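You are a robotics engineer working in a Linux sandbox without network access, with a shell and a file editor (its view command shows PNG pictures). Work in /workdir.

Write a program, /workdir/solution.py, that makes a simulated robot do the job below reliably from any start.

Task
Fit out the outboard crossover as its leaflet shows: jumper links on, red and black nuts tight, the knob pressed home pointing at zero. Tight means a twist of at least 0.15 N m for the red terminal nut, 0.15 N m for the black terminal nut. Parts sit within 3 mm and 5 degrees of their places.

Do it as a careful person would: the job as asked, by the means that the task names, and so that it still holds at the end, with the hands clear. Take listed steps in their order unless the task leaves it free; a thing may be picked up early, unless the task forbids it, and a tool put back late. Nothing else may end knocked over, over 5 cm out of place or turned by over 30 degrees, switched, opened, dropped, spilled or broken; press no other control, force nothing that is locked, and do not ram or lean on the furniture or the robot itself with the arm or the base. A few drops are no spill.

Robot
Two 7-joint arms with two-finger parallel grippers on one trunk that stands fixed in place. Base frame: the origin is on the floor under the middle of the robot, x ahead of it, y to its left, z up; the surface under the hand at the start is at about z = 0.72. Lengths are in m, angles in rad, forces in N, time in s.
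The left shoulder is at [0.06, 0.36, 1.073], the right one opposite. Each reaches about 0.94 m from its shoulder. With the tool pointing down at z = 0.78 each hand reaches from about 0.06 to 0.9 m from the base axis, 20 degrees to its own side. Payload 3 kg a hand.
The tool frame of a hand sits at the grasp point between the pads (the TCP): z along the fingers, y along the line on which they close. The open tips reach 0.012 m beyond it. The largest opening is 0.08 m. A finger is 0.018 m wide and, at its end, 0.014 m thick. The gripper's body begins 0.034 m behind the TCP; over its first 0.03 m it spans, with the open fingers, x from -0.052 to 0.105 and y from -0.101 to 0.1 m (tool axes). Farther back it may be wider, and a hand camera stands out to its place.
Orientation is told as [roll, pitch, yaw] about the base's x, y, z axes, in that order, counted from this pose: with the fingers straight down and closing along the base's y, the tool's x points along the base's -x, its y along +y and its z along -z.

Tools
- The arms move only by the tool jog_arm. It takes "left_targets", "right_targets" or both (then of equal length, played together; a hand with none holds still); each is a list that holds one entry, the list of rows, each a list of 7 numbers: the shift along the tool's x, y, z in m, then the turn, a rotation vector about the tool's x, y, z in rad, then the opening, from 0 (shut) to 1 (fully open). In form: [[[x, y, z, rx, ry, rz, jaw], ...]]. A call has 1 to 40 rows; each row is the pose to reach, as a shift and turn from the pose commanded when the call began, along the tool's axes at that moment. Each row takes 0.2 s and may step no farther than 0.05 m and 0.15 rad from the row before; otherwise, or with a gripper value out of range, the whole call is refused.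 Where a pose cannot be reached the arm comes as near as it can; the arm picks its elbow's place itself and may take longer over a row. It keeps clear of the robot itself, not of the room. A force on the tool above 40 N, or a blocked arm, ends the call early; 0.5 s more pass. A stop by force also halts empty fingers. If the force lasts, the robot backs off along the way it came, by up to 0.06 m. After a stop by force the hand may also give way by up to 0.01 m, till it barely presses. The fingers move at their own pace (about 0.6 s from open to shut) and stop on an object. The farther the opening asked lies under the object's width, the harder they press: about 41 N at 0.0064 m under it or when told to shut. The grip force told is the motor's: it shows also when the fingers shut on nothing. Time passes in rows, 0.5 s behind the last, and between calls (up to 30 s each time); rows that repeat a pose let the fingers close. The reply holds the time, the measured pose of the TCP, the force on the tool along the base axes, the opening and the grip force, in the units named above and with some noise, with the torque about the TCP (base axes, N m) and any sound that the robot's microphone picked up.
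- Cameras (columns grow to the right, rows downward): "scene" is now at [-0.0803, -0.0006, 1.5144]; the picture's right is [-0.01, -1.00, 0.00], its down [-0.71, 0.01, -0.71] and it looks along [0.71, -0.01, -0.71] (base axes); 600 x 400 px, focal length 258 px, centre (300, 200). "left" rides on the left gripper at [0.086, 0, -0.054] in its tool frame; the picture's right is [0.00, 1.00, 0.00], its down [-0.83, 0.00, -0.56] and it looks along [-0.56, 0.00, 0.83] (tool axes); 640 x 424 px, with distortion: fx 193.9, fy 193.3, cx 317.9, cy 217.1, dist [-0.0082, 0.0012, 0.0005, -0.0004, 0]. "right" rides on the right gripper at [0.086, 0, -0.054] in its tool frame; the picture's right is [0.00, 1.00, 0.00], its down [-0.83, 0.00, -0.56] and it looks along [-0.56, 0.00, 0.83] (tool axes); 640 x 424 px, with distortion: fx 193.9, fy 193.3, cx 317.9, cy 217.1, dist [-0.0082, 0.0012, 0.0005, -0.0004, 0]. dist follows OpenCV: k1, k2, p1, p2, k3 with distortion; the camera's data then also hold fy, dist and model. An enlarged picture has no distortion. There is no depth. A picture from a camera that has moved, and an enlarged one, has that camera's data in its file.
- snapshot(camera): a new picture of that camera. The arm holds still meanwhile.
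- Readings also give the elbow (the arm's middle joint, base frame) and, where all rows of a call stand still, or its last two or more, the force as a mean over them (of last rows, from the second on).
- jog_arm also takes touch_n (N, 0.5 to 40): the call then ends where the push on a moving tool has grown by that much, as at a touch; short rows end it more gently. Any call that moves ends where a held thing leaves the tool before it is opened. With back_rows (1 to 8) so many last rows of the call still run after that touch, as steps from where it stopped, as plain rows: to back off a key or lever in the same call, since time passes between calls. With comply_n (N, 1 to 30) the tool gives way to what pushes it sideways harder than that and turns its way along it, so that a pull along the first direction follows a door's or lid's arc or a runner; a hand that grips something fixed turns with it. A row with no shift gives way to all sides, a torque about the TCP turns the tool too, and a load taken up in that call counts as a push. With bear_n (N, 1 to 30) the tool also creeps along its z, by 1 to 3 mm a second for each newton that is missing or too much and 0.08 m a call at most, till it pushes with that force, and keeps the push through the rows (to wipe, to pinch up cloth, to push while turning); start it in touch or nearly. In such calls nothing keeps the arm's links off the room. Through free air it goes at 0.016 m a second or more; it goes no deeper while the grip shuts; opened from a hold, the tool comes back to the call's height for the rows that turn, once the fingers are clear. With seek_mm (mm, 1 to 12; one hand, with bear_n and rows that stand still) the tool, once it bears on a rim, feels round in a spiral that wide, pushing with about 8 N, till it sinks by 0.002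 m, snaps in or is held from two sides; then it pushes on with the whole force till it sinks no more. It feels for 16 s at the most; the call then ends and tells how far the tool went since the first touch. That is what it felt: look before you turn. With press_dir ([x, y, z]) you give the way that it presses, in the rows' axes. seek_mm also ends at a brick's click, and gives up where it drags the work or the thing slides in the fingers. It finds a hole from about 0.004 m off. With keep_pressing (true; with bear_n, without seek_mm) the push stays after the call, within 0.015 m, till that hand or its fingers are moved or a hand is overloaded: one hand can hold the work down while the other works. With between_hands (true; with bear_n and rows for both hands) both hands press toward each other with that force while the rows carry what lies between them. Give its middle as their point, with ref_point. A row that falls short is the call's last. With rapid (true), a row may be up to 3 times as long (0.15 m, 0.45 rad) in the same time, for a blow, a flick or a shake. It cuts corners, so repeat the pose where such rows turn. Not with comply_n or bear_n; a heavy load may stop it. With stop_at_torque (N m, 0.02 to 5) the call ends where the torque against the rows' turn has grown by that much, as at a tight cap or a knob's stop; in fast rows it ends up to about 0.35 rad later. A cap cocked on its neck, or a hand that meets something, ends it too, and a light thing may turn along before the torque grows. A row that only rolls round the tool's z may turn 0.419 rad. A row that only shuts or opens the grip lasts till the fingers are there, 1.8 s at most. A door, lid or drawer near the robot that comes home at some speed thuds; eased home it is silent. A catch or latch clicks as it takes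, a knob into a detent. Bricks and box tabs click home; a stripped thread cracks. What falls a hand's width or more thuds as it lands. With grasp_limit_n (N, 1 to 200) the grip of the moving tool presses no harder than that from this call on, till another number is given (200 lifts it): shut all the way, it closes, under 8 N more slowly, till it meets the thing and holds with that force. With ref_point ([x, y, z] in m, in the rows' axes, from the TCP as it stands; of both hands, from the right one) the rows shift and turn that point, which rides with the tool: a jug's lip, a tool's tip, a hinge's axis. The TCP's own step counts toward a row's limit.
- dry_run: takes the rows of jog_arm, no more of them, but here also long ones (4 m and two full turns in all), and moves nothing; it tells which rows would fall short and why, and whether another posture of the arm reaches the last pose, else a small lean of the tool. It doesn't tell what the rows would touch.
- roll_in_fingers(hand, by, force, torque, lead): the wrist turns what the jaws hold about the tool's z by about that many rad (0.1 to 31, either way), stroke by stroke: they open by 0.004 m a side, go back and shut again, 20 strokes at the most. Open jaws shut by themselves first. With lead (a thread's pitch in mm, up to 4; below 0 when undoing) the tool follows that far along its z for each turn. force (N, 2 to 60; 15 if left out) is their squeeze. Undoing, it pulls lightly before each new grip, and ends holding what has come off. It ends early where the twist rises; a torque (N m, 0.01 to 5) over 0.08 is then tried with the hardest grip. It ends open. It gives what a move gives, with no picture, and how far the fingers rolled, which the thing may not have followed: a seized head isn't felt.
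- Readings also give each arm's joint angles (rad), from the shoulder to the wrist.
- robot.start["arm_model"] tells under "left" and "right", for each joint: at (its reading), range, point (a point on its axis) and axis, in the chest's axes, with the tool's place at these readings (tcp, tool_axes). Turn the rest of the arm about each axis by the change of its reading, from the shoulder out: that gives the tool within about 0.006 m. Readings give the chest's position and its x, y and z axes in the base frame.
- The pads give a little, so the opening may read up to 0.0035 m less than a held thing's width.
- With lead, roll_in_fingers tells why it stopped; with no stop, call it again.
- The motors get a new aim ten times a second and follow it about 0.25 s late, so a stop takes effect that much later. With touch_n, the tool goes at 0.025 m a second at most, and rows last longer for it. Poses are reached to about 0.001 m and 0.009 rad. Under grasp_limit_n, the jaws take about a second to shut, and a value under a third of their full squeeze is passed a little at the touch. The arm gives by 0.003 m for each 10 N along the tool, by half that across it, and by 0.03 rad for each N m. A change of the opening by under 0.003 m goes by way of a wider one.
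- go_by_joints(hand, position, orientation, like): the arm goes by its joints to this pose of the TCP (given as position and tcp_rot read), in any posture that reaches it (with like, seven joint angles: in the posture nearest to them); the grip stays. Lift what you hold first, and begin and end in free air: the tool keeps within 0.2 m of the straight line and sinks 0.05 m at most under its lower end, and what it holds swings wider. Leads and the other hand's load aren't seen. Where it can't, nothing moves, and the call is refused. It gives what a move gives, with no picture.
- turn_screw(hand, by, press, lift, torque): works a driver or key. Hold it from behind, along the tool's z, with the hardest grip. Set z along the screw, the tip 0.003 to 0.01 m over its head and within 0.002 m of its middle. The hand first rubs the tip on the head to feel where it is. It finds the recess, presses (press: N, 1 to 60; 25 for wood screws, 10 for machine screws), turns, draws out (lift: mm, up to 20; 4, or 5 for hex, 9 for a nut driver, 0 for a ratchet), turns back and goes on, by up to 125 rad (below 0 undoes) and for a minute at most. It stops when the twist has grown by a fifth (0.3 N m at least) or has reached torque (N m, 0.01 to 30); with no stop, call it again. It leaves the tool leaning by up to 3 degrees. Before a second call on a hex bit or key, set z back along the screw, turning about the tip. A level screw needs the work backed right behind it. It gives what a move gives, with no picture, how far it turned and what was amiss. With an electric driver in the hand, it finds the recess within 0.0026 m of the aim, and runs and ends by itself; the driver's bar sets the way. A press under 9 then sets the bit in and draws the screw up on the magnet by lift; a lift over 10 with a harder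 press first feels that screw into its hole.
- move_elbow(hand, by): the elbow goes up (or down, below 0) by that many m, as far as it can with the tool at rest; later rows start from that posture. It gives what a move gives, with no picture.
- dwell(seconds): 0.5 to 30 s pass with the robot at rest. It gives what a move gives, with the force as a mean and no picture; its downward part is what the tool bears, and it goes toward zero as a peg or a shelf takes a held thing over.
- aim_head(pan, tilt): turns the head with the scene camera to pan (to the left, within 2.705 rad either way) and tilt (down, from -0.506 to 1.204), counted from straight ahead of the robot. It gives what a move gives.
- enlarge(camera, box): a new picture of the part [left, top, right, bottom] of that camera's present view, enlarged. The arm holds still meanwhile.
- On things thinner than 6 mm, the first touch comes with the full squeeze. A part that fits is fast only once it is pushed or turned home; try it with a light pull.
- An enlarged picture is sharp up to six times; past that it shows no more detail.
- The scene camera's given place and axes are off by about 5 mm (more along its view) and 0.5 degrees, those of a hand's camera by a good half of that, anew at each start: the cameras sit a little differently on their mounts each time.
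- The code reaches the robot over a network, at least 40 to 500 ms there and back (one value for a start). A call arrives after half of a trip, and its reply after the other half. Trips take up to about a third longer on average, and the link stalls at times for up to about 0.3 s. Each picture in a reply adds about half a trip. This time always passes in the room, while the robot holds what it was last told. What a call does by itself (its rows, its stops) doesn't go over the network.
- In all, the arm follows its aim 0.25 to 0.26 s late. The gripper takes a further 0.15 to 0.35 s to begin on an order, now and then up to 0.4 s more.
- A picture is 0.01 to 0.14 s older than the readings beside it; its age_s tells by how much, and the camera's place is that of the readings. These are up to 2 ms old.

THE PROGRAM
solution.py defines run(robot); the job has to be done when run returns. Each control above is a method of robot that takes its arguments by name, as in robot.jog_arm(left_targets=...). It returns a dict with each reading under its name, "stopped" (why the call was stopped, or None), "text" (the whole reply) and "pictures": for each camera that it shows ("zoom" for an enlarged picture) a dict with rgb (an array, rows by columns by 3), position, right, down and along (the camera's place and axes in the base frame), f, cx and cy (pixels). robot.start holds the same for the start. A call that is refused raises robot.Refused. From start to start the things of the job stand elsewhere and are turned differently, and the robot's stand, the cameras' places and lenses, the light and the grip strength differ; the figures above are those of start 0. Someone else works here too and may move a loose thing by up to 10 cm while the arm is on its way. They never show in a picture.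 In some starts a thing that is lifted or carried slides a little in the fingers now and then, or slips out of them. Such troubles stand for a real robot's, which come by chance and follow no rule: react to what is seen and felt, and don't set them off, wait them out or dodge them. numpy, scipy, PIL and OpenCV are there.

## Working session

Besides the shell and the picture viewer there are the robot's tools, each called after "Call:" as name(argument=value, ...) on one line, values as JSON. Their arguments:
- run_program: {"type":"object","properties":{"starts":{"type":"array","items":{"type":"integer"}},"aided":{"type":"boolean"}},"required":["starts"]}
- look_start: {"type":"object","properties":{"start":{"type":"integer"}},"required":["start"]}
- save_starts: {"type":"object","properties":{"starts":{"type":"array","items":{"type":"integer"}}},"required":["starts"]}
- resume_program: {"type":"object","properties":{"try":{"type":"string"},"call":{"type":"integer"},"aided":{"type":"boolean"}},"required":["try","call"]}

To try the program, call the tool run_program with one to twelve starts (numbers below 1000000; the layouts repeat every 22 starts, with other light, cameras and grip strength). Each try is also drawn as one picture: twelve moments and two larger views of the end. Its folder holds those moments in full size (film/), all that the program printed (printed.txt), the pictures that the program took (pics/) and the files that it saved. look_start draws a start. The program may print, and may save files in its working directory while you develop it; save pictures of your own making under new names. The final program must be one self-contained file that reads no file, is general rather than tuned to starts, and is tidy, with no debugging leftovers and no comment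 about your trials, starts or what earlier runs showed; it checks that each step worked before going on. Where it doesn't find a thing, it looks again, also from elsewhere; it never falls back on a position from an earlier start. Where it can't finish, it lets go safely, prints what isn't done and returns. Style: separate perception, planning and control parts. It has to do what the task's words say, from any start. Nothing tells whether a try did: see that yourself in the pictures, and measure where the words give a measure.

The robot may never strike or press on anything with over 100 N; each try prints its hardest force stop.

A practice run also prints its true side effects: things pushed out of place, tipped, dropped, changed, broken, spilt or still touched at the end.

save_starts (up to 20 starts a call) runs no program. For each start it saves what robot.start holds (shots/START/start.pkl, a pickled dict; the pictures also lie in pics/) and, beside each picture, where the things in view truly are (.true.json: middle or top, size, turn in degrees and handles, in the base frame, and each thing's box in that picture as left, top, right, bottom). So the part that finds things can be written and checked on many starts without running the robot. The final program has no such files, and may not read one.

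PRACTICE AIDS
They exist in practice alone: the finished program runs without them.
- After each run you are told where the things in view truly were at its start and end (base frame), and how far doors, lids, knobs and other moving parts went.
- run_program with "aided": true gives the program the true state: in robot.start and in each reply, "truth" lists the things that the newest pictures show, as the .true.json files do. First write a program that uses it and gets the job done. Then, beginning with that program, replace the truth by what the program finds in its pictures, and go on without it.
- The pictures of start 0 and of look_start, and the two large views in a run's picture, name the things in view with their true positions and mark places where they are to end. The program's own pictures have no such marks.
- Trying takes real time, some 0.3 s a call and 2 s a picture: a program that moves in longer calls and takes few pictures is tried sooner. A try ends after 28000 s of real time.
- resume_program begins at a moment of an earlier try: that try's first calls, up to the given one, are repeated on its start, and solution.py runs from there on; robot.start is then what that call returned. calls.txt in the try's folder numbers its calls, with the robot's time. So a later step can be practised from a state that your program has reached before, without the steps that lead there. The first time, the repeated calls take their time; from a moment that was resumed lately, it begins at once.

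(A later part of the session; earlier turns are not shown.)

```bash
cd /workdir/dev; cat src/40_plan.py
```

```text
# ======================================================================================
# Planning: reach, clearance, grasps, routes and places to move things to
# ======================================================================================

SIDES = ("left", "right")
SHOULDERS = {"left": np.array([0.06, 0.36, 1.073]), "right": np.array([0.06, -0.36, 1.073])}
WRIST_MIDDLE = {"left": -0.785, "right": 0.785}     # of the hand's yaw, counted from the arm's bearing
WRIST_TURN = 2.65                                   # usable either way from that middle
EASY_SPAN, FULL_SPAN = 0.708, 0.717                 # from shoulder to wrist
UPPER_ARM, FOREARM, UPPER_ARM_KINK, FOREARM_KINK = 0.3266, 0.3928, 0.2553, 0.2116
WRIST_BACK, WRIST_ASIDE = 0.207, 0.088
FINGERTIP = 0.012
FINGERS_DOWN = np.diag([-1.0, 1.0, -1.0, 1.0])
TRAVEL_Z, HIGH_Z = PLATE_Z + 0.06, BENCH_Z + LEAFLET_HEIGHT + 0.08
LEANS = (0, -0.15, 0.15, -0.3, 0.3, -0.45, 0.45, 0.6, 0.75)
FULL_OPENING = 0.08
FINGER_PLAY, TIGHT_PLAY = 0.016, 0.005              # by which the jaws open wider than a part
PAD = 0.006                                         # from the TCP to the middle of the pads' grip
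CARRY_GAP = 0.012                                   # under a carried part
SAFE_FROM_EDGE = 0.09                               # of the bench, for a part that may roll


@dataclass(frozen=True, eq=False)
class Stance:
    """A hand's pose with a level closing line. The yaw is not wrapped, as the wrist's turn is limited."""
    position: np.ndarray
    yaw: float
    lean: float = 0.0       # about the closing line; above 0 the camera's side rises

    @cached_property
    def pose(self):
        return make_pose(self.position, self.yaw, (0, self.lean, 0)) @ FINGERS_DOWN

    def shifted(self, x=0.0, y=0.0, z=0.0):
        return replace(self, position=self.position + (x, y, z))

    def at_height(self, z):
        return self.shifted(z=z - self.position[2])

    def backed_off(self, distance):
        return self.shifted(*(-distance * self.pose[:3, 2]))

    def toward(self, other, share):
        return Stance(*(a + share * (b - a) for a, b in
                        ((self.position, other.position), (self.yaw, other.yaw), (self.lean, other.lean))))


PARKED = {side: Stance(np.array([0.38, y, 1.13]), 0.0) for side, y in zip(SIDES, (0.33, -0.33))}


def other_side(side):
    return SIDES[1 - SIDES.index(side)]


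def bearing(side, position):
    return float(np.arctan2(position[1] - SHOULDERS[side][1], position[0] - SHOULDERS[side][0]))


def middle_yaw(side, position):
    return bearing(side, position) + WRIST_MIDDLE[side]


def stance_at(side, position, yaw, lean=0.0):
    """The stance with that yaw, unwrapped to lie nearest to the middle of the wrist's range."""
    middle = middle_yaw(side, position)
    return Stance(np.array(position, float), middle + wrap(yaw - middle), lean)


def stance_of(side, pose):
    yaw = yaw_of(pose)
    return stance_at(side, pose[:3, 3], yaw, float(np.arctan2(-pose[:2, 2] @ heading(yaw), -pose[2, 2])))


def span_needed(side, stance):
    return length(wrist_point(side, stance) - SHOULDERS[side])


def wrist_point(side, stance):
    axis = stance.pose[:3, 2]
    flange = stance.position - WRIST_BACK * axis
    away = flange - SHOULDERS[side]
    return flange - WRIST_ASIDE * unit(away - (away @ axis) * axis)


def upright_joints(side, stance):
    """The joint angles for an upright stance with the whole arm in one vertical plane."""
    wrist = wrist_point(side, stance) - SHOULDERS[side]
    span, sign = length(wrist), np.sign(SHOULDERS[side][1])
    at_elbow = np.arccos(np.clip((UPPER_ARM ** 2 + FOREARM ** 2 - span ** 2) / (2 * UPPER_ARM * FOREARM), -1, 1))
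    shoulder = np.arccos(wrist[2] / span) - np.arcsin(FOREARM * np.sin(at_elbow) / span) - UPPER_ARM_KINK
    elbow = np.pi - at_elbow + UPPER_ARM_KINK + FOREARM_KINK
    base = bearing(side, stance.position)
    angles = (-sign * base, shoulder, 0, elbow, 0, np.pi - shoulder - elbow, sign * (stance.yaw - base))
    return [float(angle) for angle in angles]


def on_own_side(side, points):
    """Whether the hand can go there without coming near the other, parked arm."""
    return points[..., 1] * np.sign(SHOULDERS[side][1]) > -0.08 - 0.7 * np.maximum(points[..., 0] - 0.4, 0)


def reaches(side, stance):
    return (abs(stance.yaw - middle_yaw(side, stance.position)) <= WRIST_TURN and on_own_side(side, stance.position)
            and span_needed(side, stance) < (FULL_SPAN if abs(stance.lean) > 0.5 else EASY_SPAN + 0.003))


def reaches_down(side, points, spare=0.0):
    """Whether the hand gets to these points with its fingers straight down."""
    offset = points - SHOULDERS[side]
    span = np.hypot(length(offset[..., :2]) - WRIST_ASIDE, offset[..., 2] + WRIST_BACK)
    return (span < EASY_SPAN - spare) & on_own_side(side, points)


def nearest_upright(side, stance):
    """The stance with the fingers straight down, drawn in toward the shoulder until it is in reach."""
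    stance = replace(stance, lean=0.0)
    inward = -0.005 * heading(bearing(side, stance.position))
    for _ in range(100):
        if reaches_down(side, stance.position, 0.005):
            break
        stance = stance.shifted(*inward)
    return stance


def finger_points(gap):
    """Points on the fingers' lower and outer faces, in the tool frame."""
    profile = ((0, FINGERTIP), (0.007, FINGERTIP), (0.0145, FINGERTIP), (0.021, -0.005), (0.028, -0.022))
    return np.array([(x, s * (gap / 2 + y), z) for x in (-0.009, 0, 0.009) for s in (-1, 1) for y, z in profile])


GRIPPER_POINTS = np.vstack([
    grid(np.linspace(-0.022, 0.022, 3), np.linspace(-0.103, 0.103, 15), [-0.033]),
    grid([-0.033, 0.033], np.linspace(-0.103, 0.103, 15), [-0.045, -0.075]),
    grid([-0.055, -0.04], [-0.02, 0, 0.02], [-0.039]),
    grid(np.linspace(0.05, 0.11, 5), [-0.022, 0, 0.022], [-0.042]),
    np.c_[0.06 * heading(np.arange(12) * np.pi / 6).T, np.full(12, -0.11)]])
UNDER_BALL = np.array([(0, 0, -1)] + [(*(r * heading(a)), -np.sqrt(1 - r * r))
                                      for r in (0.6, 1.0) for a in np.arange(8) * np.pi / 4])


def arm_points(side, stance):
    """Points on the underside of the gripper's body, the wrist and the forearm."""
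    wrist = wrist_point(side, stance)
    inward = unit(SHOULDERS[side] - wrist)
    balls = [stance.position - WRIST_BACK * stance.pose[:3, 2], wrist, wrist + 0.07 * inward, wrist + 0.14 * inward]
    return np.vstack([transform(stance.pose, GRIPPER_POINTS), *(ball + 0.072 * UNDER_BALL for ball in balls)])


def outside(pose, half, points):
    """Level distance of points from a rectangle round the pose."""
    local = (points[..., :2] - pose[:2, 3]) @ pose[:2, :2]
    return length(np.maximum(np.abs(local) - half, 0))


def distance_to_part(part, points):
    if part.kind is not LINK and abs(part.pose[2, 2]) > 0.99:
        return np.maximum(length(points[..., :2] - part.xy) - part.kind.radius, 0)
    return outside(*part.footprint, points)


@dataclass
class World:
    """What is known to stand on the bench."""
    box: np.ndarray = None
    leaflet: np.ndarray = None
    bench: BenchMap = None
    parts: list = field(default_factory=list)
    fitted: list = field(default_factory=list)
    failed: list = field(default_factory=list)      # stances at which a grasp went wrong

    def with_box_shifted(self, shift):
        return replace(self, box=make_pose(shift) @ self.box)

    def without(self, part):
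        return replace(self, parts=[other for other in self.parts if other is not part])

    def leaflet_height(self, points, margin=0.01):
        if self.leaflet is None:
            return np.full(points.shape[:-1], BENCH_Z)
        x, y = np.moveaxis((points[..., :2] - self.leaflet[:2, 3]) @ self.leaflet[:2, :2], -1, 0)
        under = (np.abs(y) < LEAFLET_HALF + 2 * margin) & (x < 0.4)
        return BENCH_Z + under * np.clip((x + margin) * LEAFLET_SLOPE, 0, LEAFLET_HEIGHT + margin)

    def box_height(self, points, margin, exact):
        """With `exact`, the gaps between the posts count as free."""
        local = transform(inverse(self.box), points)
        if not exact:
            return PLATE_Z + BOX_OUTLINE.top_at(local, margin)
        tops = [site.kind.seat_z + site.kind.shape.top_at(local - (site.x, site.y, 0), margin) for site in self.fitted]
        return PLATE_Z + np.max([BOX.top_at(local, margin), *tops], 0)

    def clearance(self, points, margin=0.005, exact=False):
        """The least height of the points over all that stands there, each thing widened by a margin."""
        height = self.leaflet_height(points, 2 * margin)
        if outside(self.box, BOX_HALF, points).min() < 2 * margin:
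            height = np.maximum(height, self.box_height(points, margin, exact))
        for part in self.parts:
            height = np.maximum(height, part.corners[:, 2].max() * (distance_to_part(part, points) < margin))
        return float((points[:, 2] - height).min())

    def failures_at(self, stance):
        return sum(length(stance.position - other.position) < 0.012 and abs(stance.yaw - other.yaw) < 0.5
                   and abs(stance.lean - other.lean) < 0.1 for other in self.failed)


@dataclass
class Grasp:
    side: str
    stance: Stance
    width: float
    play: float = FINGER_PLAY
    ready: bool = False     # whether the part can be fitted as it is held
    cost: float = 0.0

    @property
    def opening(self):
        return min(self.width + self.play, FULL_OPENING)


def holds(part):
    """Each way to hold a part: the closing line and the place between the pads, in its frame, and the width."""
    kind = part.kind
    pad = (0, 0, kind.grip_z - PAD if part.upright else 0.6 * kind.height)
    if kind is LINK:
        ways = [((1, 0, 0), pad, kind.width), ((0, 1, 0), pad, 2 * HAT_HALF)]
        ways += [((0, 1, 0), (0, 0, LINK_SHEET / 2), 2 * LINK_HALF[1])] * (not part.upright)
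    else:
        ways = [((*heading(angle), 0), pad, kind.width) for angle in np.arange(12) * np.pi / 12]
        ways += [((0, 0, 1), (0, 0, kind.height / 2), kind.height)]
    return [(sign * np.array(line), pad, width) for line, pad, width in ways for sign in (1, -1)]


def grasp_options(side, part, leans):
    """Each grasp in which the pads would close on the part."""
    up = part.pose[:3, 2]
    for lean, (line, pad, width) in product(leans, holds(part)):
        line = part.pose[:3, :3] @ line
        if abs(line[2]) > 0.15:
            continue
        stance = stance_at(side, transform(part.pose, pad), np.arctan2(-line[0], line[1]), lean).backed_off(PAD)
        if part.kind is LINK and width == 2 * HAT_HALF:
            if stance.pose[:3, 2] @ up > 0.05:
                continue
            over_sheet = ((transform(stance.pose, finger_points(width)) - part.pose[:3, 3]) @ up).min() - LINK_SHEET
            stance = stance.shifted(*(up * max(0, 0.0015 - over_sheet)))
        over_surface = transform(stance.pose, finger_points(width))[:, 2].min() - part.surface_z
        ready = part.upright and lean == 0 and width == part.kind.width
        yield Grasp(side, stance.shifted(z=max(0, 0.003 - over_surface)), width, ready=ready)


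def rated(world, grasp):
    """The grasp with the play that its fingers have and with how awkward it is; None if it is not possible."""
    side, stance = grasp.side, grasp.stance
    if not reaches(side, stance):
        return None
    for play, margin, penalty in ((FINGER_PLAY, 0.005, 0), (TIGHT_PLAY, 0.002, 0.5)):
        grasp = replace(grasp, play=play)
        if world.clearance(transform(stance.pose, finger_points(grasp.opening)), margin, exact=True) > 0.001:
            break
    else:
        return None
    body = arm_points(side, stance)
    clearance = world.clearance(body)
    if clearance < 0.005:
        return None
    over_clutter = world.bench.cluttered(body[body[:, 2] < BENCH_Z + 0.075]).sum()
    stretch = max(span_needed(side, stance) - EASY_SPAN + 0.003, 0)
    turn = abs(stance.yaw - bearing(side, stance.position))
    cost = (2 * abs(stance.lean) + 20 * max(0.025 - clearance, 0) + 0.02 * over_clutter + 40 * stretch + 0.1 * turn
            + length(stance.position[:2] - SHOULDERS[side][:2]) + 0.4 * world.failures_at(stance) ** 2)
    return replace(grasp, cost=cost + penalty)


def possible_grasps(world, part, sides=SIDES, leans=LEANS):
    """The possible grasps of a part, those with the least lean first."""
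    rest = world.without(part)
    for lean, side in product(leans, sides):
        if length(part.middle - SHOULDERS[side]) < 0.97:
            yield from filter(None, (rated(rest, grasp) for grasp in grasp_options(side, part, [lean])))


def can_grasp(world, part, sides=SIDES):
    return any(possible_grasps(world, part, sides))


def cheapest(options):
    return min(options, key=lambda option: option.cost, default=None)


def stances_for_site(side, site, box, grip, height):
    """The stances that put a part, held at `grip`, over its site with its underside at `height`."""
    spins = {LINK: (0, np.pi), KNOB: (0,)}.get(site.kind, np.arange(24) * np.pi / 12)
    stances = []
    for spin in spins:
        goal = site.pose(box, height) @ make_pose(yaw=spin)
        stance = stance_of(side, goal @ inverse(grip))
        if site.kind in NUTS or abs(stance.lean) < 0.025:
            stance = replace(stance, lean=0.0)
        stances.append(stance.shifted(*(goal[:3, 3] - (stance.pose @ grip)[:3, 3])))
    return [stance for stance in stances if reaches(side, stance)]


def works_at(world, side, site):
    """Whether the arm reaches a site from above."""
    return bool(reaches_down(side, site.pose(world.box, 0.02)[:3, 3], 0.003))


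def ready_grasps(world, part, site):
    """The grasps of a part with which that arm can go on to fit it at the site."""
    sides = [side for side in SIDES if works_at(world, side, site)]
    for grasp in possible_grasps(world, part, sides, [0]):
        if grasp.ready and (part.kind in NUTS or any(
                abs(goal.yaw - middle_yaw(grasp.side, goal.position)) < WRIST_TURN - 0.15 for goal in
                stances_for_site(grasp.side, site, world.box, inverse(grasp.stance.pose) @ part.pose, part.kind.pin_top))):
            yield grasp


def can_fit(world, part, todo):
    return any(any(ready_grasps(world, part, site)) for site in todo if site.kind is part.kind)


def plan_route(world, side, start, goal):
    """Stances from start to goal: up, across above all that stands there, and down."""
    for level in (TRAVEL_Z, TRAVEL_Z + 0.04, TRAVEL_Z + 0.1, HIGH_Z):
        up, down = (stance.at_height(max(stance.position[2], level)) for stance in (start, goal))
        across = [up, down]
        if abs(start.lean - goal.lean) > 0.05 or abs(start.lean) > 0.05 and abs(start.yaw - goal.yaw) > 0.4:
            across = [up, nearest_upright(side, up), nearest_upright(side, down), down]
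        samples = [a.toward(b, share) for a, b in zip(across, across[1:]) for share in np.linspace(0, 1, 16)]
        if min(world.clearance(arm_points(side, stance)) for stance in samples) > 0.01:
            break
    return [*across, goal]


def plan_carry(world, side, held, start, goal):
    """Stances that take a held part from start to goal, no higher than it takes to clear what lies between."""
    way, angle = length(goal.position - start.position), np.hypot(goal.yaw - start.yaw, goal.lean - start.lean)
    count = 3 * int(max(way / 0.02, angle / 0.25) + 1)
    line = [start.toward(goal, share) for share in np.linspace(0, 1, count + 1)]
    load = np.vstack([held.corners, finger_points(held.kind.width)])
    heights = []
    for stance in line:
        points = transform(stance.pose, load)
        gap = min(world.clearance(points, 0.012), world.clearance(arm_points(side, stance)))
        if world.bench.cluttered(points).any():
            gap = min(gap, points[:, 2].min() - BENCH_Z - 0.03)
        heights.append(stance.position[2] + CARRY_GAP - gap)
    heights = np.minimum(np.maximum.accumulate(heights), np.maximum.accumulate(heights[::-1])[::-1])
    apart = np.maximum(np.abs(np.subtract.outer(range(count + 1), range(count + 1))) - 2, 0)
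    heights = (heights - 1.5 * apart * way / count).max(1)
    return [stance.at_height(z) for stance, z in list(zip(line, heights))[::3]] + [goal]


def settled(part):
    """How a part that is let go just over the bench comes to rest."""
    tilt = min((UPRIGHT, ON_SIDE, UPSIDE_DOWN), key=lambda rest: abs(rest - tilt_of(part.pose)))
    yaw = np.arctan2(part.pose[1, 2], part.pose[0, 2]) if tilt == ON_SIDE else yaw_of(part.pose)
    return Part(part.kind, resting_pose(part.kind, (*part.xy, BENCH_Z), yaw, tilt))


def carried(part, start, goal):
    return part.moved(goal.pose @ inverse(start.pose))


def plan_set_down(world, part, grasp, accept, turn=0.0, tip=0.0, most=150):
    """The nearest stance, turned and tipped so, that leaves a held part at a free place that `accept` takes."""
    rest = world.without(part)
    stance = replace(grasp.stance, yaw=grasp.stance.yaw + turn, lean=grasp.stance.lean + tip)
    held = carried(part, grasp.stance, stance)
    lowest = min(held.corners[:, 2].min(), transform(stance.pose, finger_points(grasp.width))[:, 2].min() - 0.002)
    landed = settled(held)
    shifts = level_shifts(0.45, 0.015)
    to_edge = world.bench.read(world.bench.to_edge, landed.middle + shifts)
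    shifts = shifts[np.argsort(length(shifts) + 3 * np.maximum(SAFE_FROM_EDGE - to_edge, 0))]
    places, room = landed.middle + shifts, part.kind.radius + 0.025
    free = (world.bench.room_at(places) > room) & (outside(world.box, BOX_HALF, places) > room)
    for other in rest.parts:
        free &= distance_to_part(other, places) > room
    goals = ((shift, stance.shifted(*shift[:2], BENCH_Z - lowest)) for shift in shifts[free])
    for shift, goal in islice((pair for pair in goals if rated(rest, replace(grasp, stance=pair[1]))), most):
        nudged = [landed.moved(make_pose(shift - back * unit(shift))) for back in (0, 0.006)]
        if all(accept(replace(rest, parts=[*rest.parts, place]), place) for place in nudged):
            return goal
    return None


@dataclass
class Action:
    """With a part and a site: fit it. With a part and a goal: move it. With only a goal: slide the box."""
    grasp: Grasp
    part: Part = None
    site: Site = None
    goal: Stance = None

    @property
    def cost(self):
        return self.grasp.cost


def plan_move(world, part, accepts, turns=(0.0,)):
    """An action that moves a part to where the first possible one of `accepts` holds; or None."""
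    grasps = filter(None, (cheapest(possible_grasps(world, part, [side])) for side in SIDES))
    for accept, grasp, turn in product(accepts, sorted(grasps, key=lambda grasp: grasp.cost), turns):
        goal = plan_set_down(world, part, grasp, accept, turn, most=900 // len(turns))
        if goal:
            return Action(grasp, part, goal=goal)
    return None


def tipping_grasps(world, part):
    """Each grasp of a fallen part, with a change of lean that lets it drop a quarter turn toward upright."""
    tilt = tilt_of(part.pose)
    for grasp in possible_grasps(world, part, leans=(max(LEANS), min(LEANS))):
        tip = -np.sign(grasp.stance.lean) * min(tilt, max(LEANS) - min(LEANS))
        after = carried(part, grasp.stance, replace(grasp.stance, lean=grasp.stance.lean + tip)).pose
        if tilt_of(after) < tilt - abs(tip) + 0.05 and (part.kind is not LINK or abs(after[2, 1]) < 0.2):
            yield grasp, tip


def plan_righting(world, part):
    """An action that tips a fallen part toward upright, or moves it to where there is room for that."""
    for grasp, tip in sorted(tipping_grasps(world, part), key=lambda option: option[0].cost)[:6]:
        goal = plan_set_down(world, part, grasp, lambda then, moved: True, tip=tip)
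        if goal:
            return Action(grasp, part, goal=goal)
    return plan_move(world, part, [lambda then, moved: moved.upright or any(tipping_grasps(then, moved))],
                     (0.0, 0.8, -0.8, 1.6, -1.6, 2.4, -2.4))


def in_the_way(box, shift, part):
    """Whether the sliding box would meet the part, or end too near it to pick it up."""
    passing = min(outside(box, BOX_HALF, part.corners - share * shift).min() for share in np.linspace(0.2, 1, 6))
    before, after = (outside(box, BOX_HALF, part.xy - share * shift[:2]) for share in (0, 1))
    return not part.on_box and (passing < 0.01 or after < min(0.045, before - 0.003))


def box_shift_costs(world, todo, shifts):
    """For each shift of the box: the way slid, and the sites and parts then not shared by one arm."""
    way = length(shifts)
    cost = 0.5 * way + 0.03 * (way > 0) + 1.5 * np.maximum(way - 0.04, 0)
    weight = 1.0 if world.fitted else 0.0       # bare posts hold the box less well than a link does
    next_served = np.zeros(len(shifts), bool)
    for site in todo:
        places = site.pose(world.box, 0.02)[:3, 3] + shifts
        serves = {side: reaches_down(side, places, 0.003 + 0.008 * (way > 0)) for side in SIDES}
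        cost += 0.3 * weight * ~(serves["left"] | serves["right"])
        next_served |= (site.kind is todo[0].kind) & (serves["left"] | serves["right"])
        parts = [part for part in world.parts if part.kind is site.kind]
        for part in parts:
            takers = [serves[side] for side in SIDES if reaches_down(side, part.middle + (0, 0, 0.01))]
            if takers:
                cost += 0.1 * max(weight, site.kind is LINK) / len(parts) ** 2 * ~np.any(takers, 0)
    rim = transform(world.box, grid(np.linspace(-1, 1, 9) * BOX_HALF[0], np.linspace(-1, 1, 7) * BOX_HALF[1], [0]))
    rims = rim + shifts[:, None]
    cost += 10 * (world.bench.room_at(rims).min(1) < min(0.015, world.bench.room_at(rim).min()))
    return cost + 3 * ~next_served + 10 * (world.leaflet_height(rims).max(1) > world.leaflet_height(rim).max())


def plan_box_shift(world, todo, stranded):
    """Where to slide the box for the sites still to do and to free a part: (shift, grasp, parts in its way) or None."""
    shifts = level_shifts(0.2, 0.01).round(3)
    costs = box_shift_costs(world, todo, shifts)
    lowest, best = np.inf, None
    for index in np.argsort(costs)[:600]:
        shift, cost = shifts[index], costs[index]
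        if cost >= min(lowest, 10):
            break
        if not shift.any():
            lowest, best = (lowest, best) if stranded else (cost, None)
            continue
        blocking = [part for part in world.parts if in_the_way(world.box, shift, part)]
        cost += 0.15 * len(blocking)
        if cost >= lowest or stranded and not can_grasp(world.with_box_shifted(0.8 * shift), stranded):
            continue
        grasp = plan_box_grasp(world, shift)
        if grasp and all(can_grasp(world, part) for part in blocking):
            lowest, best = cost, (shift, grasp, blocking)
    return best


def box_grasp_options(world, side, shift):
    """Each way to slide the box: by a link's hat, by a post between the pads, or with shut fingers behind a post."""
    def at(x, y, z, yaw, lean):
        return stance_at(side, transform(world.box, (x, y, z + 0.006 * abs(lean))), yaw, lean).backed_off(PAD)

    along, linked = np.arctan2(shift[1], shift[0]), [site.x for site in world.fitted if site.kind is LINK]
    for x, flip in product((RED_X, BLACK_X), (0, np.pi)):
        if x in linked:
            yield from (Grasp(side, at(x, 0, 0.017, yaw_of(world.box) + np.pi / 2 + flip, lean), LINK.width, cost=abs(lean))
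                        for lean in LEANS)
            continue
        for y in (-POST_Y, POST_Y):
            yield Grasp(side, at(x, y, 0.0145, along + np.pi / 2 + flip, 0), 2 * POST_RADIUS, cost=0.5)
            for lean in (0.3, 0.55):
                behind = at(x, y, 0.014, along + flip, lean * np.cos(flip)).shifted(*(-0.018 * unit(shift)))
                yield Grasp(side, behind, 0.0, 0.0, cost=1.5 + lean)


def plan_box_grasp(world, shift):
    """The best grasp by which to slide the box; it is the better, the less it would turn the box."""
    def cost(grasp):
        to_middle = world.box[:3, 3] - grasp.stance.position
        return (grasp.cost + 5 * abs(np.cross(to_middle, unit(shift))[2]) + 2 * to_middle @ unit(shift)
                + 0.03 * abs(grasp.stance.yaw - bearing(grasp.side, grasp.stance.position))
                + 0.4 * world.failures_at(grasp.stance) ** 2)

    for grasp in sorted((option for side in SIDES for option in box_grasp_options(world, side, shift)), key=cost):
        ends = ((world, grasp.stance), (world.with_box_shifted(shift), grasp.stance.shifted(*shift)))
        if all(reaches(grasp.side, stance) and then.clearance(arm_points(grasp.side, stance)) > 0.004 for then, stance in ends):
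            return grasp
    return None


def plan_slide(world, todo, stranded):
    """An action that slides the box, or that first clears its way; None if it had best stay."""
    sliding = plan_box_shift(world, todo, stranded)
    if not sliding:
        return None
    shift, grasp, blocking = sliding
    after = world.with_box_shifted(shift)
    cut_off = [part for part in world.parts if not part.on_box and not can_grasp(after, part) and can_grasp(world, part)]
    accepts = [lambda then, moved, test=test: not in_the_way(world.box, shift, moved)
               and test(then.with_box_shifted(shift), moved) for test in (partial(can_fit, todo=todo), can_grasp)]
    slide = Action(grasp, goal=grasp.stance.shifted(*shift))
    return next(filter(None, (plan_move(world, part, accepts) for part in blocking + cut_off)), slide)


def plan_action(world, todo):
    """What to do next toward the sites of the first kind still to do; None if nothing would help."""
    sites = [site for site in todo if site.kind is todo[0].kind]
    wanted = [part for part in world.parts if part.kind is todo[0].kind]
    strays = [part for part in world.parts if part.on_box and can_grasp(world, part)]
    action = cheapest(Action(grasp, part, site) for part, site in product(strays or wanted, sites)
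                      if part in wanted for grasp in ready_grasps(world, part, site))
    for part in strays + wanted:
        if not action and (part.on_box or not part.upright):
            action = plan_righting(world, part)
    if action:
        return action

    stranded = None if any(can_grasp(world, part) for part in wanted) else next(
        (part for part in wanted if not part.on_box and can_grasp(world.with_box_shifted((9, 0, 0)), part)), None)
    accepts = [partial(can_fit, todo=sites), lambda then, moved: all(can_grasp(then, moved, [side]) for side in SIDES)]
    moves = (plan_move(world, part, [accept]) for accept, part in product(accepts, wanted) if part.upright)
    return plan_slide(world, todo, stranded) or next(filter(None, moves), None)
```

```bash
cd /workdir/dev; cat src/50_control.py
```

```text
# ======================================================================================
# Control: the arms, their grippers and the cameras
# ======================================================================================

MOST_ROWS, ROW_TURN, ROW_ROLL = 40, 0.13, 0.4
FREE_STEP, CARRY_STEP, GENTLE_STEP = 0.04, 0.025, 0.004
FULL_GRIP = 200
HAND_VIEW = (640, 424, 193.9, (317.9, 217.1))       # width, height, focal length, centre
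HAND_MOUNT = make_pose((0.086, 0, -0.054), turn=(0, -0.597, 0)) @ make_pose(yaw=np.pi / 2)


class Dropped(Trouble):
    """The part is no longer between the fingers."""


def crop_round(pixels, size, smallest):
    """The [left, top, right, bottom] of the view's shape that holds the pixels and lies in the view."""
    size = np.array(size, float)
    low, high = np.clip(pixels.min(0), 0, size), np.clip(pixels.max(0), 0, size)
    half = size / 2 * np.clip(((high - low) / size).max(), smallest, 1)
    middle = np.clip((low + high) / 2, half, size - half)
    return [int(round(value)) for value in (*(middle - half), *(middle + half))]


class Rig:
    """The robot, with its latest readings."""

    def __init__(self, robot):
        self.robot, self.reading = robot, robot.start
        self.arms = {side: Arm(self, side) for side in SIDES}

    def call(self, control, **arguments):
        try:
            reply = getattr(self.robot, control)(**arguments)
        except self.robot.Refused as refusal:
            raise Trouble(f"{control} was refused: {refusal}") from refusal
        if "left_position" in reply:
            self.reading = reply
        return reply

    def scene_picture(self, points):
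        """The scene camera's view of the points, joined from four enlarged pictures."""
        def placed(shot, rgb):
            pose = make_pose(shot["position"])
            pose[:3, :3] = np.c_[shot["right"], shot["down"], shot["along"]]
            return Picture(rgb, pose, shot["f"], (shot["cx"], shot["cy"]))

        whole = self.call("snapshot", camera="scene")["pictures"]["scene"]
        view = placed(whole, whole["rgb"])
        left, top, right, _ = crop_round(view.project(points), view.size, 1 / 3)
        width = (right - left) // 6 * 3
        height = width * 2 // 3
        tiles = [[self.call("enlarge", camera="scene", box=[u, v, u + width, v + height])["pictures"]["zoom"]
                  for u in (left, left + width)] for v in (top, top + height)]
        return placed(tiles[0][0], np.vstack([np.hstack([tile["rgb"] for tile in row]) for row in tiles]))


class Arm:
    def __init__(self, rig, side):
        self.rig, self.side = rig, side
        self.aim = self.pose    # the pose last commanded, from which rows are counted
        self.opening = FULL_OPENING
        self.mount, self.calibrated = HAND_MOUNT, False
        self.held = None        # the part in the fingers, with its pose in the tool frame

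    def read(self, name):
        return self.rig.reading[f"{self.side}_{name}"]

    @property
    def pose(self):
        pose = make_pose(self.read("position"))
        pose[:3, :3] = Rotation.from_euler("xyz", self.read("tcp_rot")).as_matrix()
        return pose @ FINGERS_DOWN

    @property
    def stance(self):
        return stance_of(self.side, self.aim)

    @property
    def gap(self):
        return self.read("finger_gap")

    @property
    def elbow_strayed(self):
        return abs(self.read("joint angles")[2]) > 0.3

    def jog(self, poses, **options):
        """Go through the poses, one to a row, at the present opening; why the call stopped, or None."""
        rows, turn = [], np.zeros(3)
        for local in inverse(self.aim) @ np.array(poses):
            short = Rotation.from_matrix(local[:3, :3]).as_rotvec()
            turn = min((short, short - 2 * np.pi * unit(short)), key=lambda vector: length(vector - turn))
            rows.append([*map(float, (*local[:3, 3], *turn)), self.opening / FULL_OPENING])
        stopped = self.rig.call("jog_arm", **{f"{self.side}_targets": [rows]}, **options)["stopped"]
        self.aim = self.pose if stopped or "bear_n" in options else poses[-1]
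        if self.held and (self.gap < 0.001 or "left the tool" in (stopped or "")):
            name, self.held = self.held.kind.name, None
            raise Dropped(f"the {name} slipped out of the fingers")
        return stopped

    def follow(self, stances, step, turn=None, **options):
        """Go straight from stance to stance; why the move stopped early, or None."""
        path = []
        for start, end in zip([self.stance, *stances], stances):
            way, angle = length(end.position - start.position), np.hypot(end.yaw - start.yaw, end.lean - start.lean)
            only_rolls = bool(path) and start.lean == end.lean == 0 and way < 0.0005 * angle
            rows = max(way / step, angle / (turn or (ROW_ROLL if only_rolls else ROW_TURN)))
            count = max(1, int(np.ceil(rows)))
            if rows > 0.02 or not path:
                path += [start.toward(end, (k + 1) / count).pose for k in range(count)]
        path.append(path[-1])
        for first in range(0, len(path), MOST_ROWS):
            stopped = self.jog(path[first:first + MOST_ROWS], **options)
            if stopped:
                return stopped
        return None

    def error(self, stance):
        """By how much the hand misses a stance, counting a turn by its effect 0.05 m away."""
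        local = inverse(self.pose) @ stance.pose
        return max(length(local[:3, 3]), 0.05 * Rotation.from_matrix(local[:3, :3]).magnitude())

    def move(self, *stances, step=None, tolerance=0.003, **options):
        """A move through free air, which has to arrive."""
        goal = stances[-1]
        stopped = self.follow(stances, step or (CARRY_STEP if self.held else FREE_STEP), **options)
        for attempt in range(3):
            if stopped or self.error(goal) < tolerance:
                break
            if attempt:
                self.aim = self.pose
            stopped = self.follow([goal], CARRY_STEP, **options)
        if stopped or self.error(goal) > 0.004:
            self.aim = self.pose
            raise Trouble(f"the {self.side} hand did not arrive: {stopped or 'out of reach'}")

    def glide(self, stance):
        """Go by the joints to an upright stance, ending with the elbow right above the arm's line."""
        try:
            stopped = self.rig.call("go_by_joints", hand=self.side, position=stance.position.tolist(),
                                    orientation=[0.0, 0.0, float(wrap(stance.yaw))],
                                    like=upright_joints(self.side, stance))["stopped"]
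        except Trouble:
            return self.move(stance)
        self.aim = self.pose if stopped else stance.pose
        if stopped:
            raise Trouble(f"the {self.side} hand did not arrive: {stopped}")

    def feel(self, stance, force, step=GENTLE_STEP):
        """Go toward a stance until the hand pushes with that force; whether it met anything."""
        return self.follow([stance], step, touch_n=force) is not None

    def open(self, gap):
        self.opening, self.held = min(gap, FULL_OPENING), None
        self.jog([self.aim])

    def shut(self, force=FULL_GRIP):
        self.opening = 0.0
        self.jog([self.aim], grasp_limit_n=force)

    def grasp(self, width, force=FULL_GRIP, tolerance=0.003):
        """Shut the fingers on a thing of that width."""
        self.shut(force)
        if abs(self.gap - width) > tolerance:
            self.jog([self.aim] * 3)
        if abs(self.gap - width) > tolerance or self.gap < 0.001:
            raise Trouble(f"the fingers stopped at {1000 * self.gap:.0f} mm instead of {1000 * width:.0f} mm")

    def look(self, points):
        """An enlarged picture of the points, from the hand's camera."""
        self.rig.call("dwell", seconds=0.5)
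        *size, focal, centre = HAND_VIEW
        camera = self.pose @ self.mount
        local = transform(inverse(camera), points)
        pixels = centre + focal * local[:, :2] / np.maximum(local[:, 2:], 0.01)
        shot = self.rig.call("enlarge", camera=self.side, box=crop_round(pixels, size, 1 / 6))["pictures"]["zoom"]
        return Picture(shot["rgb"], camera, shot["f"], (shot["cx"], shot["cy"]), (hand_shape(self.gap), self.pose))

    def look_round(self, point, radius):
        """An enlarged picture that shows a ball round the point."""
        axes = (self.pose @ self.mount)[:3, :2].T
        return self.look(np.asarray(point) + radius * np.vstack([axes, -axes]))
```

```bash
cd /workdir/dev; cat src/60_job.py
```

```text
# ======================================================================================
# The job
# ======================================================================================

WORK_AREA = np.array([(x, s * y, BENCH_Z) for x, y in ((0.2, 0.35), (0.5, 0.55), (1.12, 0.55)) for s in (-1, 1)])
PARTS_RANGE = 0.5           # parts are sought this far from the box
MOST_TROUBLES, MOST_ACTIONS, MOST_SEARCHES = 25, 80, 3
TOUCH = 5.0
RUNNING_GRIP, SNUG_TORQUE = 14, 0.10
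TIGHT_TORQUES, TORQUE_PER_GRIP = (0.21, 0.28), 0.0125     # N m; as much as the grip can pass on, within these
RUNNING_Z = PLATE_Z + SHOULDER_TOP + LINK_HEIGHT + 0.0028 + FINGERTIP     # the tips then clear a link's hat
STROKE_SINK, STROKE_RISE, NUT_PLAY = 0.0008, 0.005, 0.009
USUAL_STROKES, MOST_STROKES = 9, 16
TIGHTENING_Z = PLATE_Z + 0.028
SEAT_TOLERANCE, POINTER_TOLERANCE = 0.0012, np.radians(2)


class Job:
    def __init__(self, robot):
        self.rig = Rig(robot)
        self.world = World()
        self.scene, self.scene_error = None, None
        self.stale = True       # the world needs a new survey
        self.searched = False   # for missing parts, since the last survey
        self.in_vain = 0        # searches in a row that found no part for the next step
        self.mirages = []       # blobs that turned out to be no part
        self.begun = None       # the site on which a part may already sit
        self.origin = None      # the stance at which the held part was picked up

    @property
    def todo(self):
        return [site for site in SITES if site not in self.world.fitted]

    def run(self):
        troubles = 0
        for _ in range(MOST_ACTIONS):
            if not self.todo or troubles > MOST_TROUBLES or self.in_vain >= MOST_SEARCHES:
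                break
            try:
                self.advance()
            except Trouble as trouble:
                print(f"Trying again: {trouble}.")
                troubles += 1
                self.recover()

    def advance(self):
        """Do one thing toward the first site that is not done."""
        if self.stale:
            self.survey()
        if self.begun in self.todo:
            return self.resume(self.begun)
        action = self.choose_action()
        arm = self.take(action.grasp.side)
        if action.part is None:
            self.slide_box(arm, action)
        elif action.goal:
            self.move_part(arm, action)
        else:
            self.pick_up(arm, action.part, action.grasp)
            self.put_on(arm, action.site)
            self.make_fast(arm, action.site)

    def recover(self):
        """Put back what is held, let go and rise."""
        self.stale = True
        for arm, attempt in product(self.rig.arms.values(), range(2)):
            try:
                if arm.held:
                    self.set_down(arm, self.origin)
                elif arm.stance.position[2] < TRAVEL_Z - 0.005:
                    arm.open(arm.gap + 0.01)
                    arm.move(arm.stance.at_height(TRAVEL_Z))
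            except Trouble as trouble:
                print(f"While clearing the {arm.side} hand: {trouble}.")

    def finish(self):
        self.recover()
        for arm in self.rig.arms.values():
            try:
                self.park(arm)
            except Trouble as trouble:
                print(f"While parking: {trouble}.")
        print("Not done: " + ", ".join(site.name for site in self.todo) + "." if self.todo else "All parts are fitted.")

    # ---- getting about

    def travel(self, arm, stance):
        here = arm.stance
        if here.position[2] > HIGH_Z + 0.01:
            arm.glide(nearest_upright(arm.side, stance.at_height(max(stance.position[2], HIGH_Z))))
        elif arm.elbow_strayed and not arm.held and abs(here.lean) < 0.02 and here.position[2] > TRAVEL_Z - 0.002:
            arm.glide(here)
        if arm.held:
            arm.move(*plan_carry(self.world, arm.side, arm.held, arm.stance, stance))
        elif arm.error(stance) > 0.001:
            arm.move(*plan_route(self.world, arm.side, arm.stance, stance))

    def park(self, arm):
        if arm.error(PARKED[arm.side]) < 0.02:
            return
        if self.world.box is None:
            arm.move(arm.stance.at_height(max(arm.stance.position[2], HIGH_Z)))
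        elif arm.stance.position[2] < HIGH_Z - 0.07:
            self.travel(arm, nearest_upright(arm.side, arm.stance.at_height(HIGH_Z)))
        arm.glide(PARKED[arm.side])

    def take(self, side):
        """The arm to work with next; the other one is parked."""
        self.park(self.rig.arms[other_side(side)])
        arm = self.rig.arms[side]
        if not arm.calibrated:
            self.calibrate(arm)
        return arm

    def nearer_side(self, point):
        return min(SIDES, key=lambda side: length(point[:2] - SHOULDERS[side][:2]))

    def view_stance(self, arm, point, z, turn=0.0):
        """The upright stance at that height nearest to being over the point."""
        stance = Stance(np.array([*point[:2], z]), bearing(arm.side, point) + turn)
        return nearest_upright(arm.side, stance)

    # ---- looking

    def survey(self):
        """Find the box, the leaflet and the loose parts with the scene camera."""
        for arm in self.rig.arms.values():
            self.park(arm)
        self.scene = self.rig.scene_picture(WORK_AREA)
        if self.scene_error is not None:
            self.scene.pose = make_pose(self.scene_error) @ self.scene.pose
        self.read_scene()
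        self.stale = self.searched = False

    def read_scene(self):
        world = self.world
        box = find_box(self.scene, (0.65, 0), 0.4, world.fitted)
        world.box = self.search_box() if box is None else box
        if world.leaflet is None:
            world.leaflet = find_leaflet(self.scene, world.box)
        world.parts = []
        self.note_finds(find_parts(self.scene, world.box, world.leaflet))
        world.bench = BenchMap(self.scene, world.box, world.parts)

    def search_box(self):
        """Look for the box from above with each hand in turn."""
        for arm in self.rig.arms.values():
            arm.move(PARKED[arm.side].shifted(x=0.2, y=-0.5 * PARKED[arm.side].position[1]))
            box = find_box(arm.look(WORK_AREA), (0.65, 0), 0.4, self.world.fitted)
            self.park(arm)
            if box is not None:
                return box
        raise Trouble("the box is not to be seen")

    def missing_kinds(self):
        wanted, known = [site.kind for site in self.todo], [part.kind for part in self.world.parts]
        return [kind for kind in dict.fromkeys(wanted) if known.count(kind) < wanted.count(kind)]

    def search_parts(self):
        """Look for the missing parts from above: on the box from three sides, then all round it."""
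        world = self.world
        arm = self.take(self.nearer_side(world.box[:3, 3]))
        self.measure_box(arm)
        pictures = self.view_box(arm)
        for picture in pictures:
            self.note_finds(find_parts(picture, world.box, world.leaflet))
        for kind in self.missing_kinds():
            self.note_finds(find_on_box(pictures, world.box, world.fitted, kind), most=1)
        for point in world.box[:3, 3] + grid((0.12, -0.12), (0.12, -0.12, 0.33, -0.33), [0]):
            if self.missing_kinds():
                arm = self.take(self.nearer_side(point))
                arm.opening = FULL_OPENING
                self.travel(arm, self.view_stance(arm, point + (0.05, 0, 0), BENCH_Z + 0.3))
                self.note_finds(find_parts(arm.look_round(point, 0.24), world.box, world.leaflet))
        self.searched = True

    def note_finds(self, parts, most=None):
        """Enter those of the roughly placed parts that are new and may be the job's."""
        def new(part):
            known = [other for other in self.world.parts + self.mirages if other.kind in look_alikes(part.kind)]
            return (length(part.xy - self.world.box[:2, 3]) < PARTS_RANGE
                    and all(length(part.xy - other.xy) > 0.02 for other in known))

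        for part in islice(filter(new, parts), most):
            self.world.parts.append(part)

    def note_part(self, part):
        """Enter a part in the world, in place of any known part at the same spot."""
        self.world.parts = [other for other in self.world.parts if length(other.xy - part.xy) > 0.016] + [part]

    def view_box(self, arm):
        """Pictures of the whole box from three sides."""
        middle = self.world.box[:3, 3]
        outward = np.r_[heading(bearing(arm.side, middle)), 0]
        arm.opening = FULL_OPENING
        pictures = []
        for turn, ahead, z in ((-1.5, -0.06, 0.14), (0, 0.03, 0.12), (1.5, -0.06, 0.11)):
            self.travel(arm, self.view_stance(arm, middle + ahead * outward, PLATE_Z + z, turn))
            pictures.append(arm.look_round(middle, 0.115))
        return pictures

    def calibrate(self, arm):
        """Find how the hand's camera really sits, from three views of the box."""
        world, middle = self.world, self.world.box[:3, 3]
        pictures = self.view_box(arm)
        fit = calibrate_camera(pictures, world.box, world.fitted)
        if not fit or fit.support < 0.68:
            raise Trouble("the box is not where the scene camera showed it")
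        arm.mount, arm.calibrated = inverse(arm.pose) @ pictures[-1].pose, True
        if self.scene_error is None and length(fit.pose[:3, 3] - middle) < 0.03:
            self.scene_error = fit.pose[:3, 3] - middle
            self.scene.pose = make_pose(self.scene_error) @ self.scene.pose
            world.leaflet = None
            self.read_scene()
        world.box = fit.pose

    def track_box(self, arm, others=()):
        """Measure the box from where the hand is. If it is gone, find it again; whether it had stayed."""
        world = self.world
        corners = transform(world.box, grid((-0.1, 0.1), (-0.066, 0.066), [0]))
        near = arm.stance.position + np.clip(corners - arm.stance.position, -0.09, 0.09)
        picture = arm.look(np.c_[near[:, :2], corners[:, 2]])
        box = best_shift(picture, BOX, world.box, level_shifts(0.008, 0.001), fitted_bodies(world.box, world.fitted))
        fit = fit_box([picture], box, world.fitted, (0.003, 0.002), others)
        if fit.support > 0.55:
            world.box = fit.pose
            return True
        self.travel(arm, self.view_stance(arm, world.box[:3, 3] + (0.05, 0, 0), PLATE_Z + 0.22))
        box = find_box(arm.look_round(world.box[:3, 3], 0.22), world.box[:2, 3], 0.15, world.fitted)
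        if box is None:
            raise Trouble("the box is not where it was")
        world.box = box
        return False

    def examine(self, arm, part, grasp=None):
        """Measure a part from close by, and from a second side unless it plainly stands upright."""
        world = self.world
        z, radius = TRAVEL_Z + 0.02 * part.on_box, part.kind.radius + 0.02
        stance = grasp.stance.at_height(z) if grasp and grasp.stance.lean == 0 else self.view_stance(arm, part.xy, z)
        arm.opening = FULL_OPENING
        self.travel(arm, stance)
        world.parts.remove(part)
        others = [(BOX, world.box), *fitted_bodies(world.box, world.fitted)]
        pictures = [arm.look_round(part.middle, radius)]
        near = [other for other in find_parts(pictures[0], world.box, world.leaflet)
                if other.kind in look_alikes(part.kind) and length(other.xy - part.xy) < 0.03 and not part.on_box]
        guess = min(near, key=lambda other: length(other.xy - part.xy), default=part)
        found, support = measure_part(pictures, guess, others, part)
        if support < 0.8 or not found.upright:
            self.travel(arm, replace(stance, yaw=stance.yaw + np.copysign(1.6, middle_yaw(arm.side, stance.position) - stance.yaw)))
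            pictures.append(arm.look_round(found.middle, radius))
            found, support = measure_part(pictures, found if support > 0.6 else guess, others, part)
        if support < 0.5:
            self.mirages.append(part)
            raise Trouble(f"the {part.kind.name} is not where it was seen")
        self.note_part(found)

    def choose_action(self):
        """The next action, planned on a part that has just been measured."""
        world, kind = self.world, self.todo[0].kind
        for _ in range(12):
            if self.missing_kinds() and not self.searched:
                self.search_parts()
            action = plan_action(world, self.todo)
            unmeasured = [part for part in world.parts if part.kind is kind and not part.measured]
            if action and not self.rig.arms[action.grasp.side].calibrated:
                self.take(action.grasp.side)
            elif action and (action.part is None or action.part.measured):
                self.in_vain = 0
                return action
            elif action:
                self.examine(self.take(action.grasp.side), action.part, action.grasp)
            elif unmeasured:
                self.examine(self.take(self.nearer_side(unmeasured[0].xy)), unmeasured[0])
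            else:
                break
        self.in_vain, self.mirages = self.in_vain + 1, []
        raise Trouble(f"no {kind.name} is to be had")

    def inspect(self, arm, site):
        """The pose in the box's frame of the part on a site, or None if the site is bare."""
        for _ in range(3):
            place = site.pose(self.world.box)[:3, 3]
            stance = nearest_upright(arm.side, Stance(np.array([*place[:2], TRAVEL_Z + 0.01]), arm.stance.yaw))
            self.travel(arm, stance_at(arm.side, stance.position, stance.yaw))
            if self.track_box(arm, [(site.kind.shape, site.pose(self.world.box))]):
                picture = arm.look_round(place + (0, 0, 0.012), 0.045 if site.kind is LINK else 0.026)
                return measure_on_site(picture, site, self.world.box, self.world.fitted)
        raise Trouble("the box cannot be measured")

    # ---- handling loose things

    def close_in(self, arm, grasp):
        """Come down on a thing and grasp it."""
        arm.opening = grasp.opening
        try:
            self.travel(arm, grasp.stance.backed_off(0.03))
            if arm.feel(grasp.stance, TOUCH) and arm.error(grasp.stance) > 0.003:
                raise Trouble("the fingers met something on the way down")
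            arm.move(grasp.stance, tolerance=0.001)
            if grasp.width:
                arm.grasp(grasp.width)
        except Trouble:
            self.world.failed.append(grasp.stance)
            raise
        for part in self.world.parts:
            part.measured = False

    def draw_back(self, arm):
        arm.open(arm.gap + 0.01 * (arm.gap > 0.001))
        arm.move(arm.stance.backed_off(0.03), step=0.015)

    def pick_up(self, arm, part, grasp):
        self.close_in(arm, grasp)
        arm.held, self.origin = part.moved(inverse(grasp.stance.pose)), grasp.stance
        self.world.parts.remove(part)

    def set_down(self, arm, stance):
        self.travel(arm, stance.shifted(z=CARRY_GAP))
        arm.feel(stance.shifted(z=-0.002), 3)
        self.draw_back(arm)

    def move_part(self, arm, action):
        """Carry a part to another place on the bench, tipping it on the way if it has fallen."""
        self.pick_up(arm, action.part, action.grasp)
        self.set_down(arm, action.goal)
        self.note_part(settled(carried(action.part, action.grasp.stance, action.goal)))

    def measure_box(self, arm):
        self.travel(arm, self.view_stance(arm, self.world.box[:3, 3], PLATE_Z + 0.1))
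        self.track_box(arm)

    def slide_box(self, arm, action):
        world, grasp, planned = self.world, action.grasp, self.world.box
        self.measure_box(arm)
        if length(world.box[:3, 3] - planned[:3, 3]) > 0.01:
            return
        start = stance_of(arm.side, world.box @ inverse(planned) @ grasp.stance.pose)
        shift = action.goal.position - grasp.stance.position
        slack = unit(shift) * (0.004 if grasp.width else 0.015)     # by which the box lags behind the hand
        self.close_in(arm, replace(grasp, stance=start))
        stopped = arm.follow([start.shifted(*(shift + slack))], 0.008)
        world.box = make_pose((*(arm.stance.position - start.position - slack)[:2], 0)) @ world.box
        self.draw_back(arm)
        self.measure_box(arm)
        if stopped or length(world.box[:3, 3] - planned[:3, 3]) < length(shift) / 2:
            world.failed.append(grasp.stance)
            raise Trouble(f"the box would not slide: {stopped or 'it stayed behind'}")

    # ---- fitting

    def stance_over(self, arm, site, height):
        """The stance nearest to the present yaw that holds the part over its site."""
        stances = stances_for_site(arm.side, site, self.world.box, arm.held.pose, height)
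        if site.kind in NUTS:
            stances = [stance for stance in stances if stance.yaw > middle_yaw(arm.side, stance.position) + 0.4]
        if not stances:
            raise Trouble(f"the place for {site.name} is out of reach")
        return min(stances, key=lambda stance: abs(stance.yaw - arm.stance.yaw))

    def line_up(self, arm, site):
        """Bring the held part just over its post or shaft, measuring the box and the part in the fingers."""
        kind = site.kind
        for _ in range(4):
            self.travel(arm, self.stance_over(arm, site, kind.pin_top + 0.012))
            if not self.track_box(arm, [(kind.shape, arm.pose @ arm.held.pose)]):
                continue
            picture = arm.look_round(transform(arm.pose @ arm.held.pose, (0, 0, 0.005)), 0.036 if kind is LINK else 0.022)
            grip = measure_held(picture, kind, arm.pose, arm.held.pose)
            if grip is None or tilt_of(FINGERS_DOWN @ grip) > (0.06 if kind in NUTS else 0.15):
                raise Trouble(f"the {kind.name} has turned in the fingers")
            arm.held = Part(kind, grip)
            stance = self.stance_over(arm, site, kind.pin_top + 0.012)
            if arm.error(stance) < 0.005:
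                return arm.move(stance, stance.shifted(z=-0.009), step=0.01, tolerance=0.0007)
        raise Trouble(f"the {kind.name} cannot be lined up")

    def put_on(self, arm, site):
        """Lower the held part onto its site, and keep hold of it."""
        kind = site.kind

        def went_on():
            return (arm.pose @ arm.held.pose)[2, 3] - PLATE_Z < kind.pin_top - 0.003

        for attempt in range(3):
            self.line_up(arm, site)
            self.begun = site
            arm.feel(arm.stance.shifted(z=kind.seat_z - kind.pin_top - 0.006), TOUCH, 0.002)
            if not went_on() and attempt:
                arm.jog([arm.aim] * 2, bear_n=6, seek_mm=3)
            if went_on():
                return
            arm.move(arm.stance.shifted(z=0.012), step=0.01)
        raise Trouble(f"the {kind.name} does not go on")

    def resume(self, site):
        """Go on with a site at which work was broken off."""
        arm = self.take(self.nearer_side(site.pose(self.world.box)[:3, 3]))
        if self.inspect(arm, site) is None:
            self.begun = None
        else:
            self.make_fast(arm, site)

    def make_fast(self, arm, site):
        """Seat the part that is on its site, and check that it sits right."""
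        kind = site.kind
        for _ in range(3):
            tight = self.screw_on(arm, site) if kind in NUTS else True
            if arm.held:
                if kind is KNOB:
                    arm.feel(arm.stance.shifted(z=-0.016), 12, 0.002)
                self.let_go(arm)
            pose = self.inspect(arm, site)
            if pose is None:
                raise Trouble(f"{site.name} is not in its place")
            high = pose[2, 3] - kind.seat_z > SEAT_TOLERANCE or tilt_of(pose) > 0.035
            askew = kind is KNOB and abs(yaw_of(pose)) > POINTER_TOLERANCE
            if tight and not high and not askew:
                self.world.fitted.append(site)
                print(f"Done: {site.name}.")
                return
            if high and kind not in NUTS:
                self.press(arm, site, pose)
            elif askew:
                self.turn_knob(arm, site, pose)
        raise Trouble(f"{site.name} does not sit right")

    def let_go(self, arm):
        arm.open(arm.gap + 0.01)
        arm.move(arm.stance.at_height(TRAVEL_Z), step=0.015)

    def press(self, arm, site, pose):
        """Press a link or the knob home with the shut fingers."""
        top = transform(self.world.box @ pose, (0, 0, site.kind.height + FINGERTIP))
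        stance = stance_at(arm.side, top, arm.stance.yaw)
        arm.opening = 0.0
        self.travel(arm, stance.shifted(z=0.008))
        arm.feel(stance.shifted(z=site.kind.seat_z - pose[2, 3] - 0.008), 20, 0.002)
        self.let_go(arm)

    def turn_knob(self, arm, site, pose):
        place = transform(self.world.box @ pose, (0, 0, KNOB.grip_z))
        error = yaw_of(pose)
        stance = Stance(place, middle_yaw(arm.side, place) + error / 2)
        self.close_in(arm, Grasp(arm.side, stance, KNOB.width))
        arm.follow([replace(stance, yaw=stance.yaw - error)], GENTLE_STEP, 0.03, stop_at_torque=0.15)
        self.let_go(arm)

    def screw_on(self, arm, site):
        """Run a nut down its post and tighten it; whether it took the torque."""
        place = np.array([*site.pose(self.world.box)[:2, 3], RUNNING_Z])
        first, last = middle_yaw(arm.side, place) + np.array([1, -1]) * (WRIST_TURN - 0.05)
        start = Stance(place + (0, 0, STROKE_SINK), first)
        if arm.held:
            arm.held = None
            self.stroke(arm, replace(arm.stance, lean=0.0), last)
        else:
            arm.opening = site.kind.width + NUT_PLAY
            self.travel(arm, start.shifted(z=0.02))
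            if arm.feel(start, TOUCH):
                raise Trouble(f"the fingers do not go round {site.name}")
        for count in range(MOST_STROKES):
            self.swing_back(arm, start)
            arm.grasp(site.kind.width, RUNNING_GRIP)
            snug = self.stroke(arm, start, last)
            tight = (snug or count >= USUAL_STROKES) and self.tighten(arm, site, place)
            if tight:
                break
        self.let_go(arm)
        return tight

    def swing_back(self, arm, stance):
        """Turn the open fingers round a nut, well above the link, and lower them to a stance."""
        raised = stance.at_height(RUNNING_Z + STROKE_RISE)
        arm.move(replace(raised, yaw=arm.stance.yaw), raised, stance, step=0.006, tolerance=0.001)

    def stroke(self, arm, start, yaw):
        """Turn the gripped nut until the hand has that yaw, and open; whether the nut came to sit snug."""
        end = replace(start.shifted(z=-STROKE_SINK), yaw=yaw)
        stopped = arm.follow([start, end], GENTLE_STEP, stop_at_torque=SNUG_TORQUE)
        arm.open(arm.gap + NUT_PLAY)
        return stopped is not None

    def tighten(self, arm, site, place):
        """One slow stroke with a deep, hard grip, across the link; whether the torque was reached."""
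        across = middle_yaw(arm.side, place)
        across += wrap(2 * (yaw_of(self.world.box) + np.pi / 2 - across)) / 2
        start = Stance(np.array([*place[:2], TIGHTENING_Z]), across + 0.6)
        self.swing_back(arm, start)
        arm.grasp(site.kind.width)
        torque = float(np.clip(TORQUE_PER_GRIP * arm.read("grasp_force"), *TIGHT_TORQUES))
        stopped = arm.follow([replace(start, yaw=across - 0.6)], GENTLE_STEP, 0.035, stop_at_torque=torque)
        arm.open(site.kind.width + NUT_PLAY)
        return "torque" in (stopped or "")


def run(robot):
    job = Job(robot)
    try:
        job.run()
    finally:
        job.finish()
```

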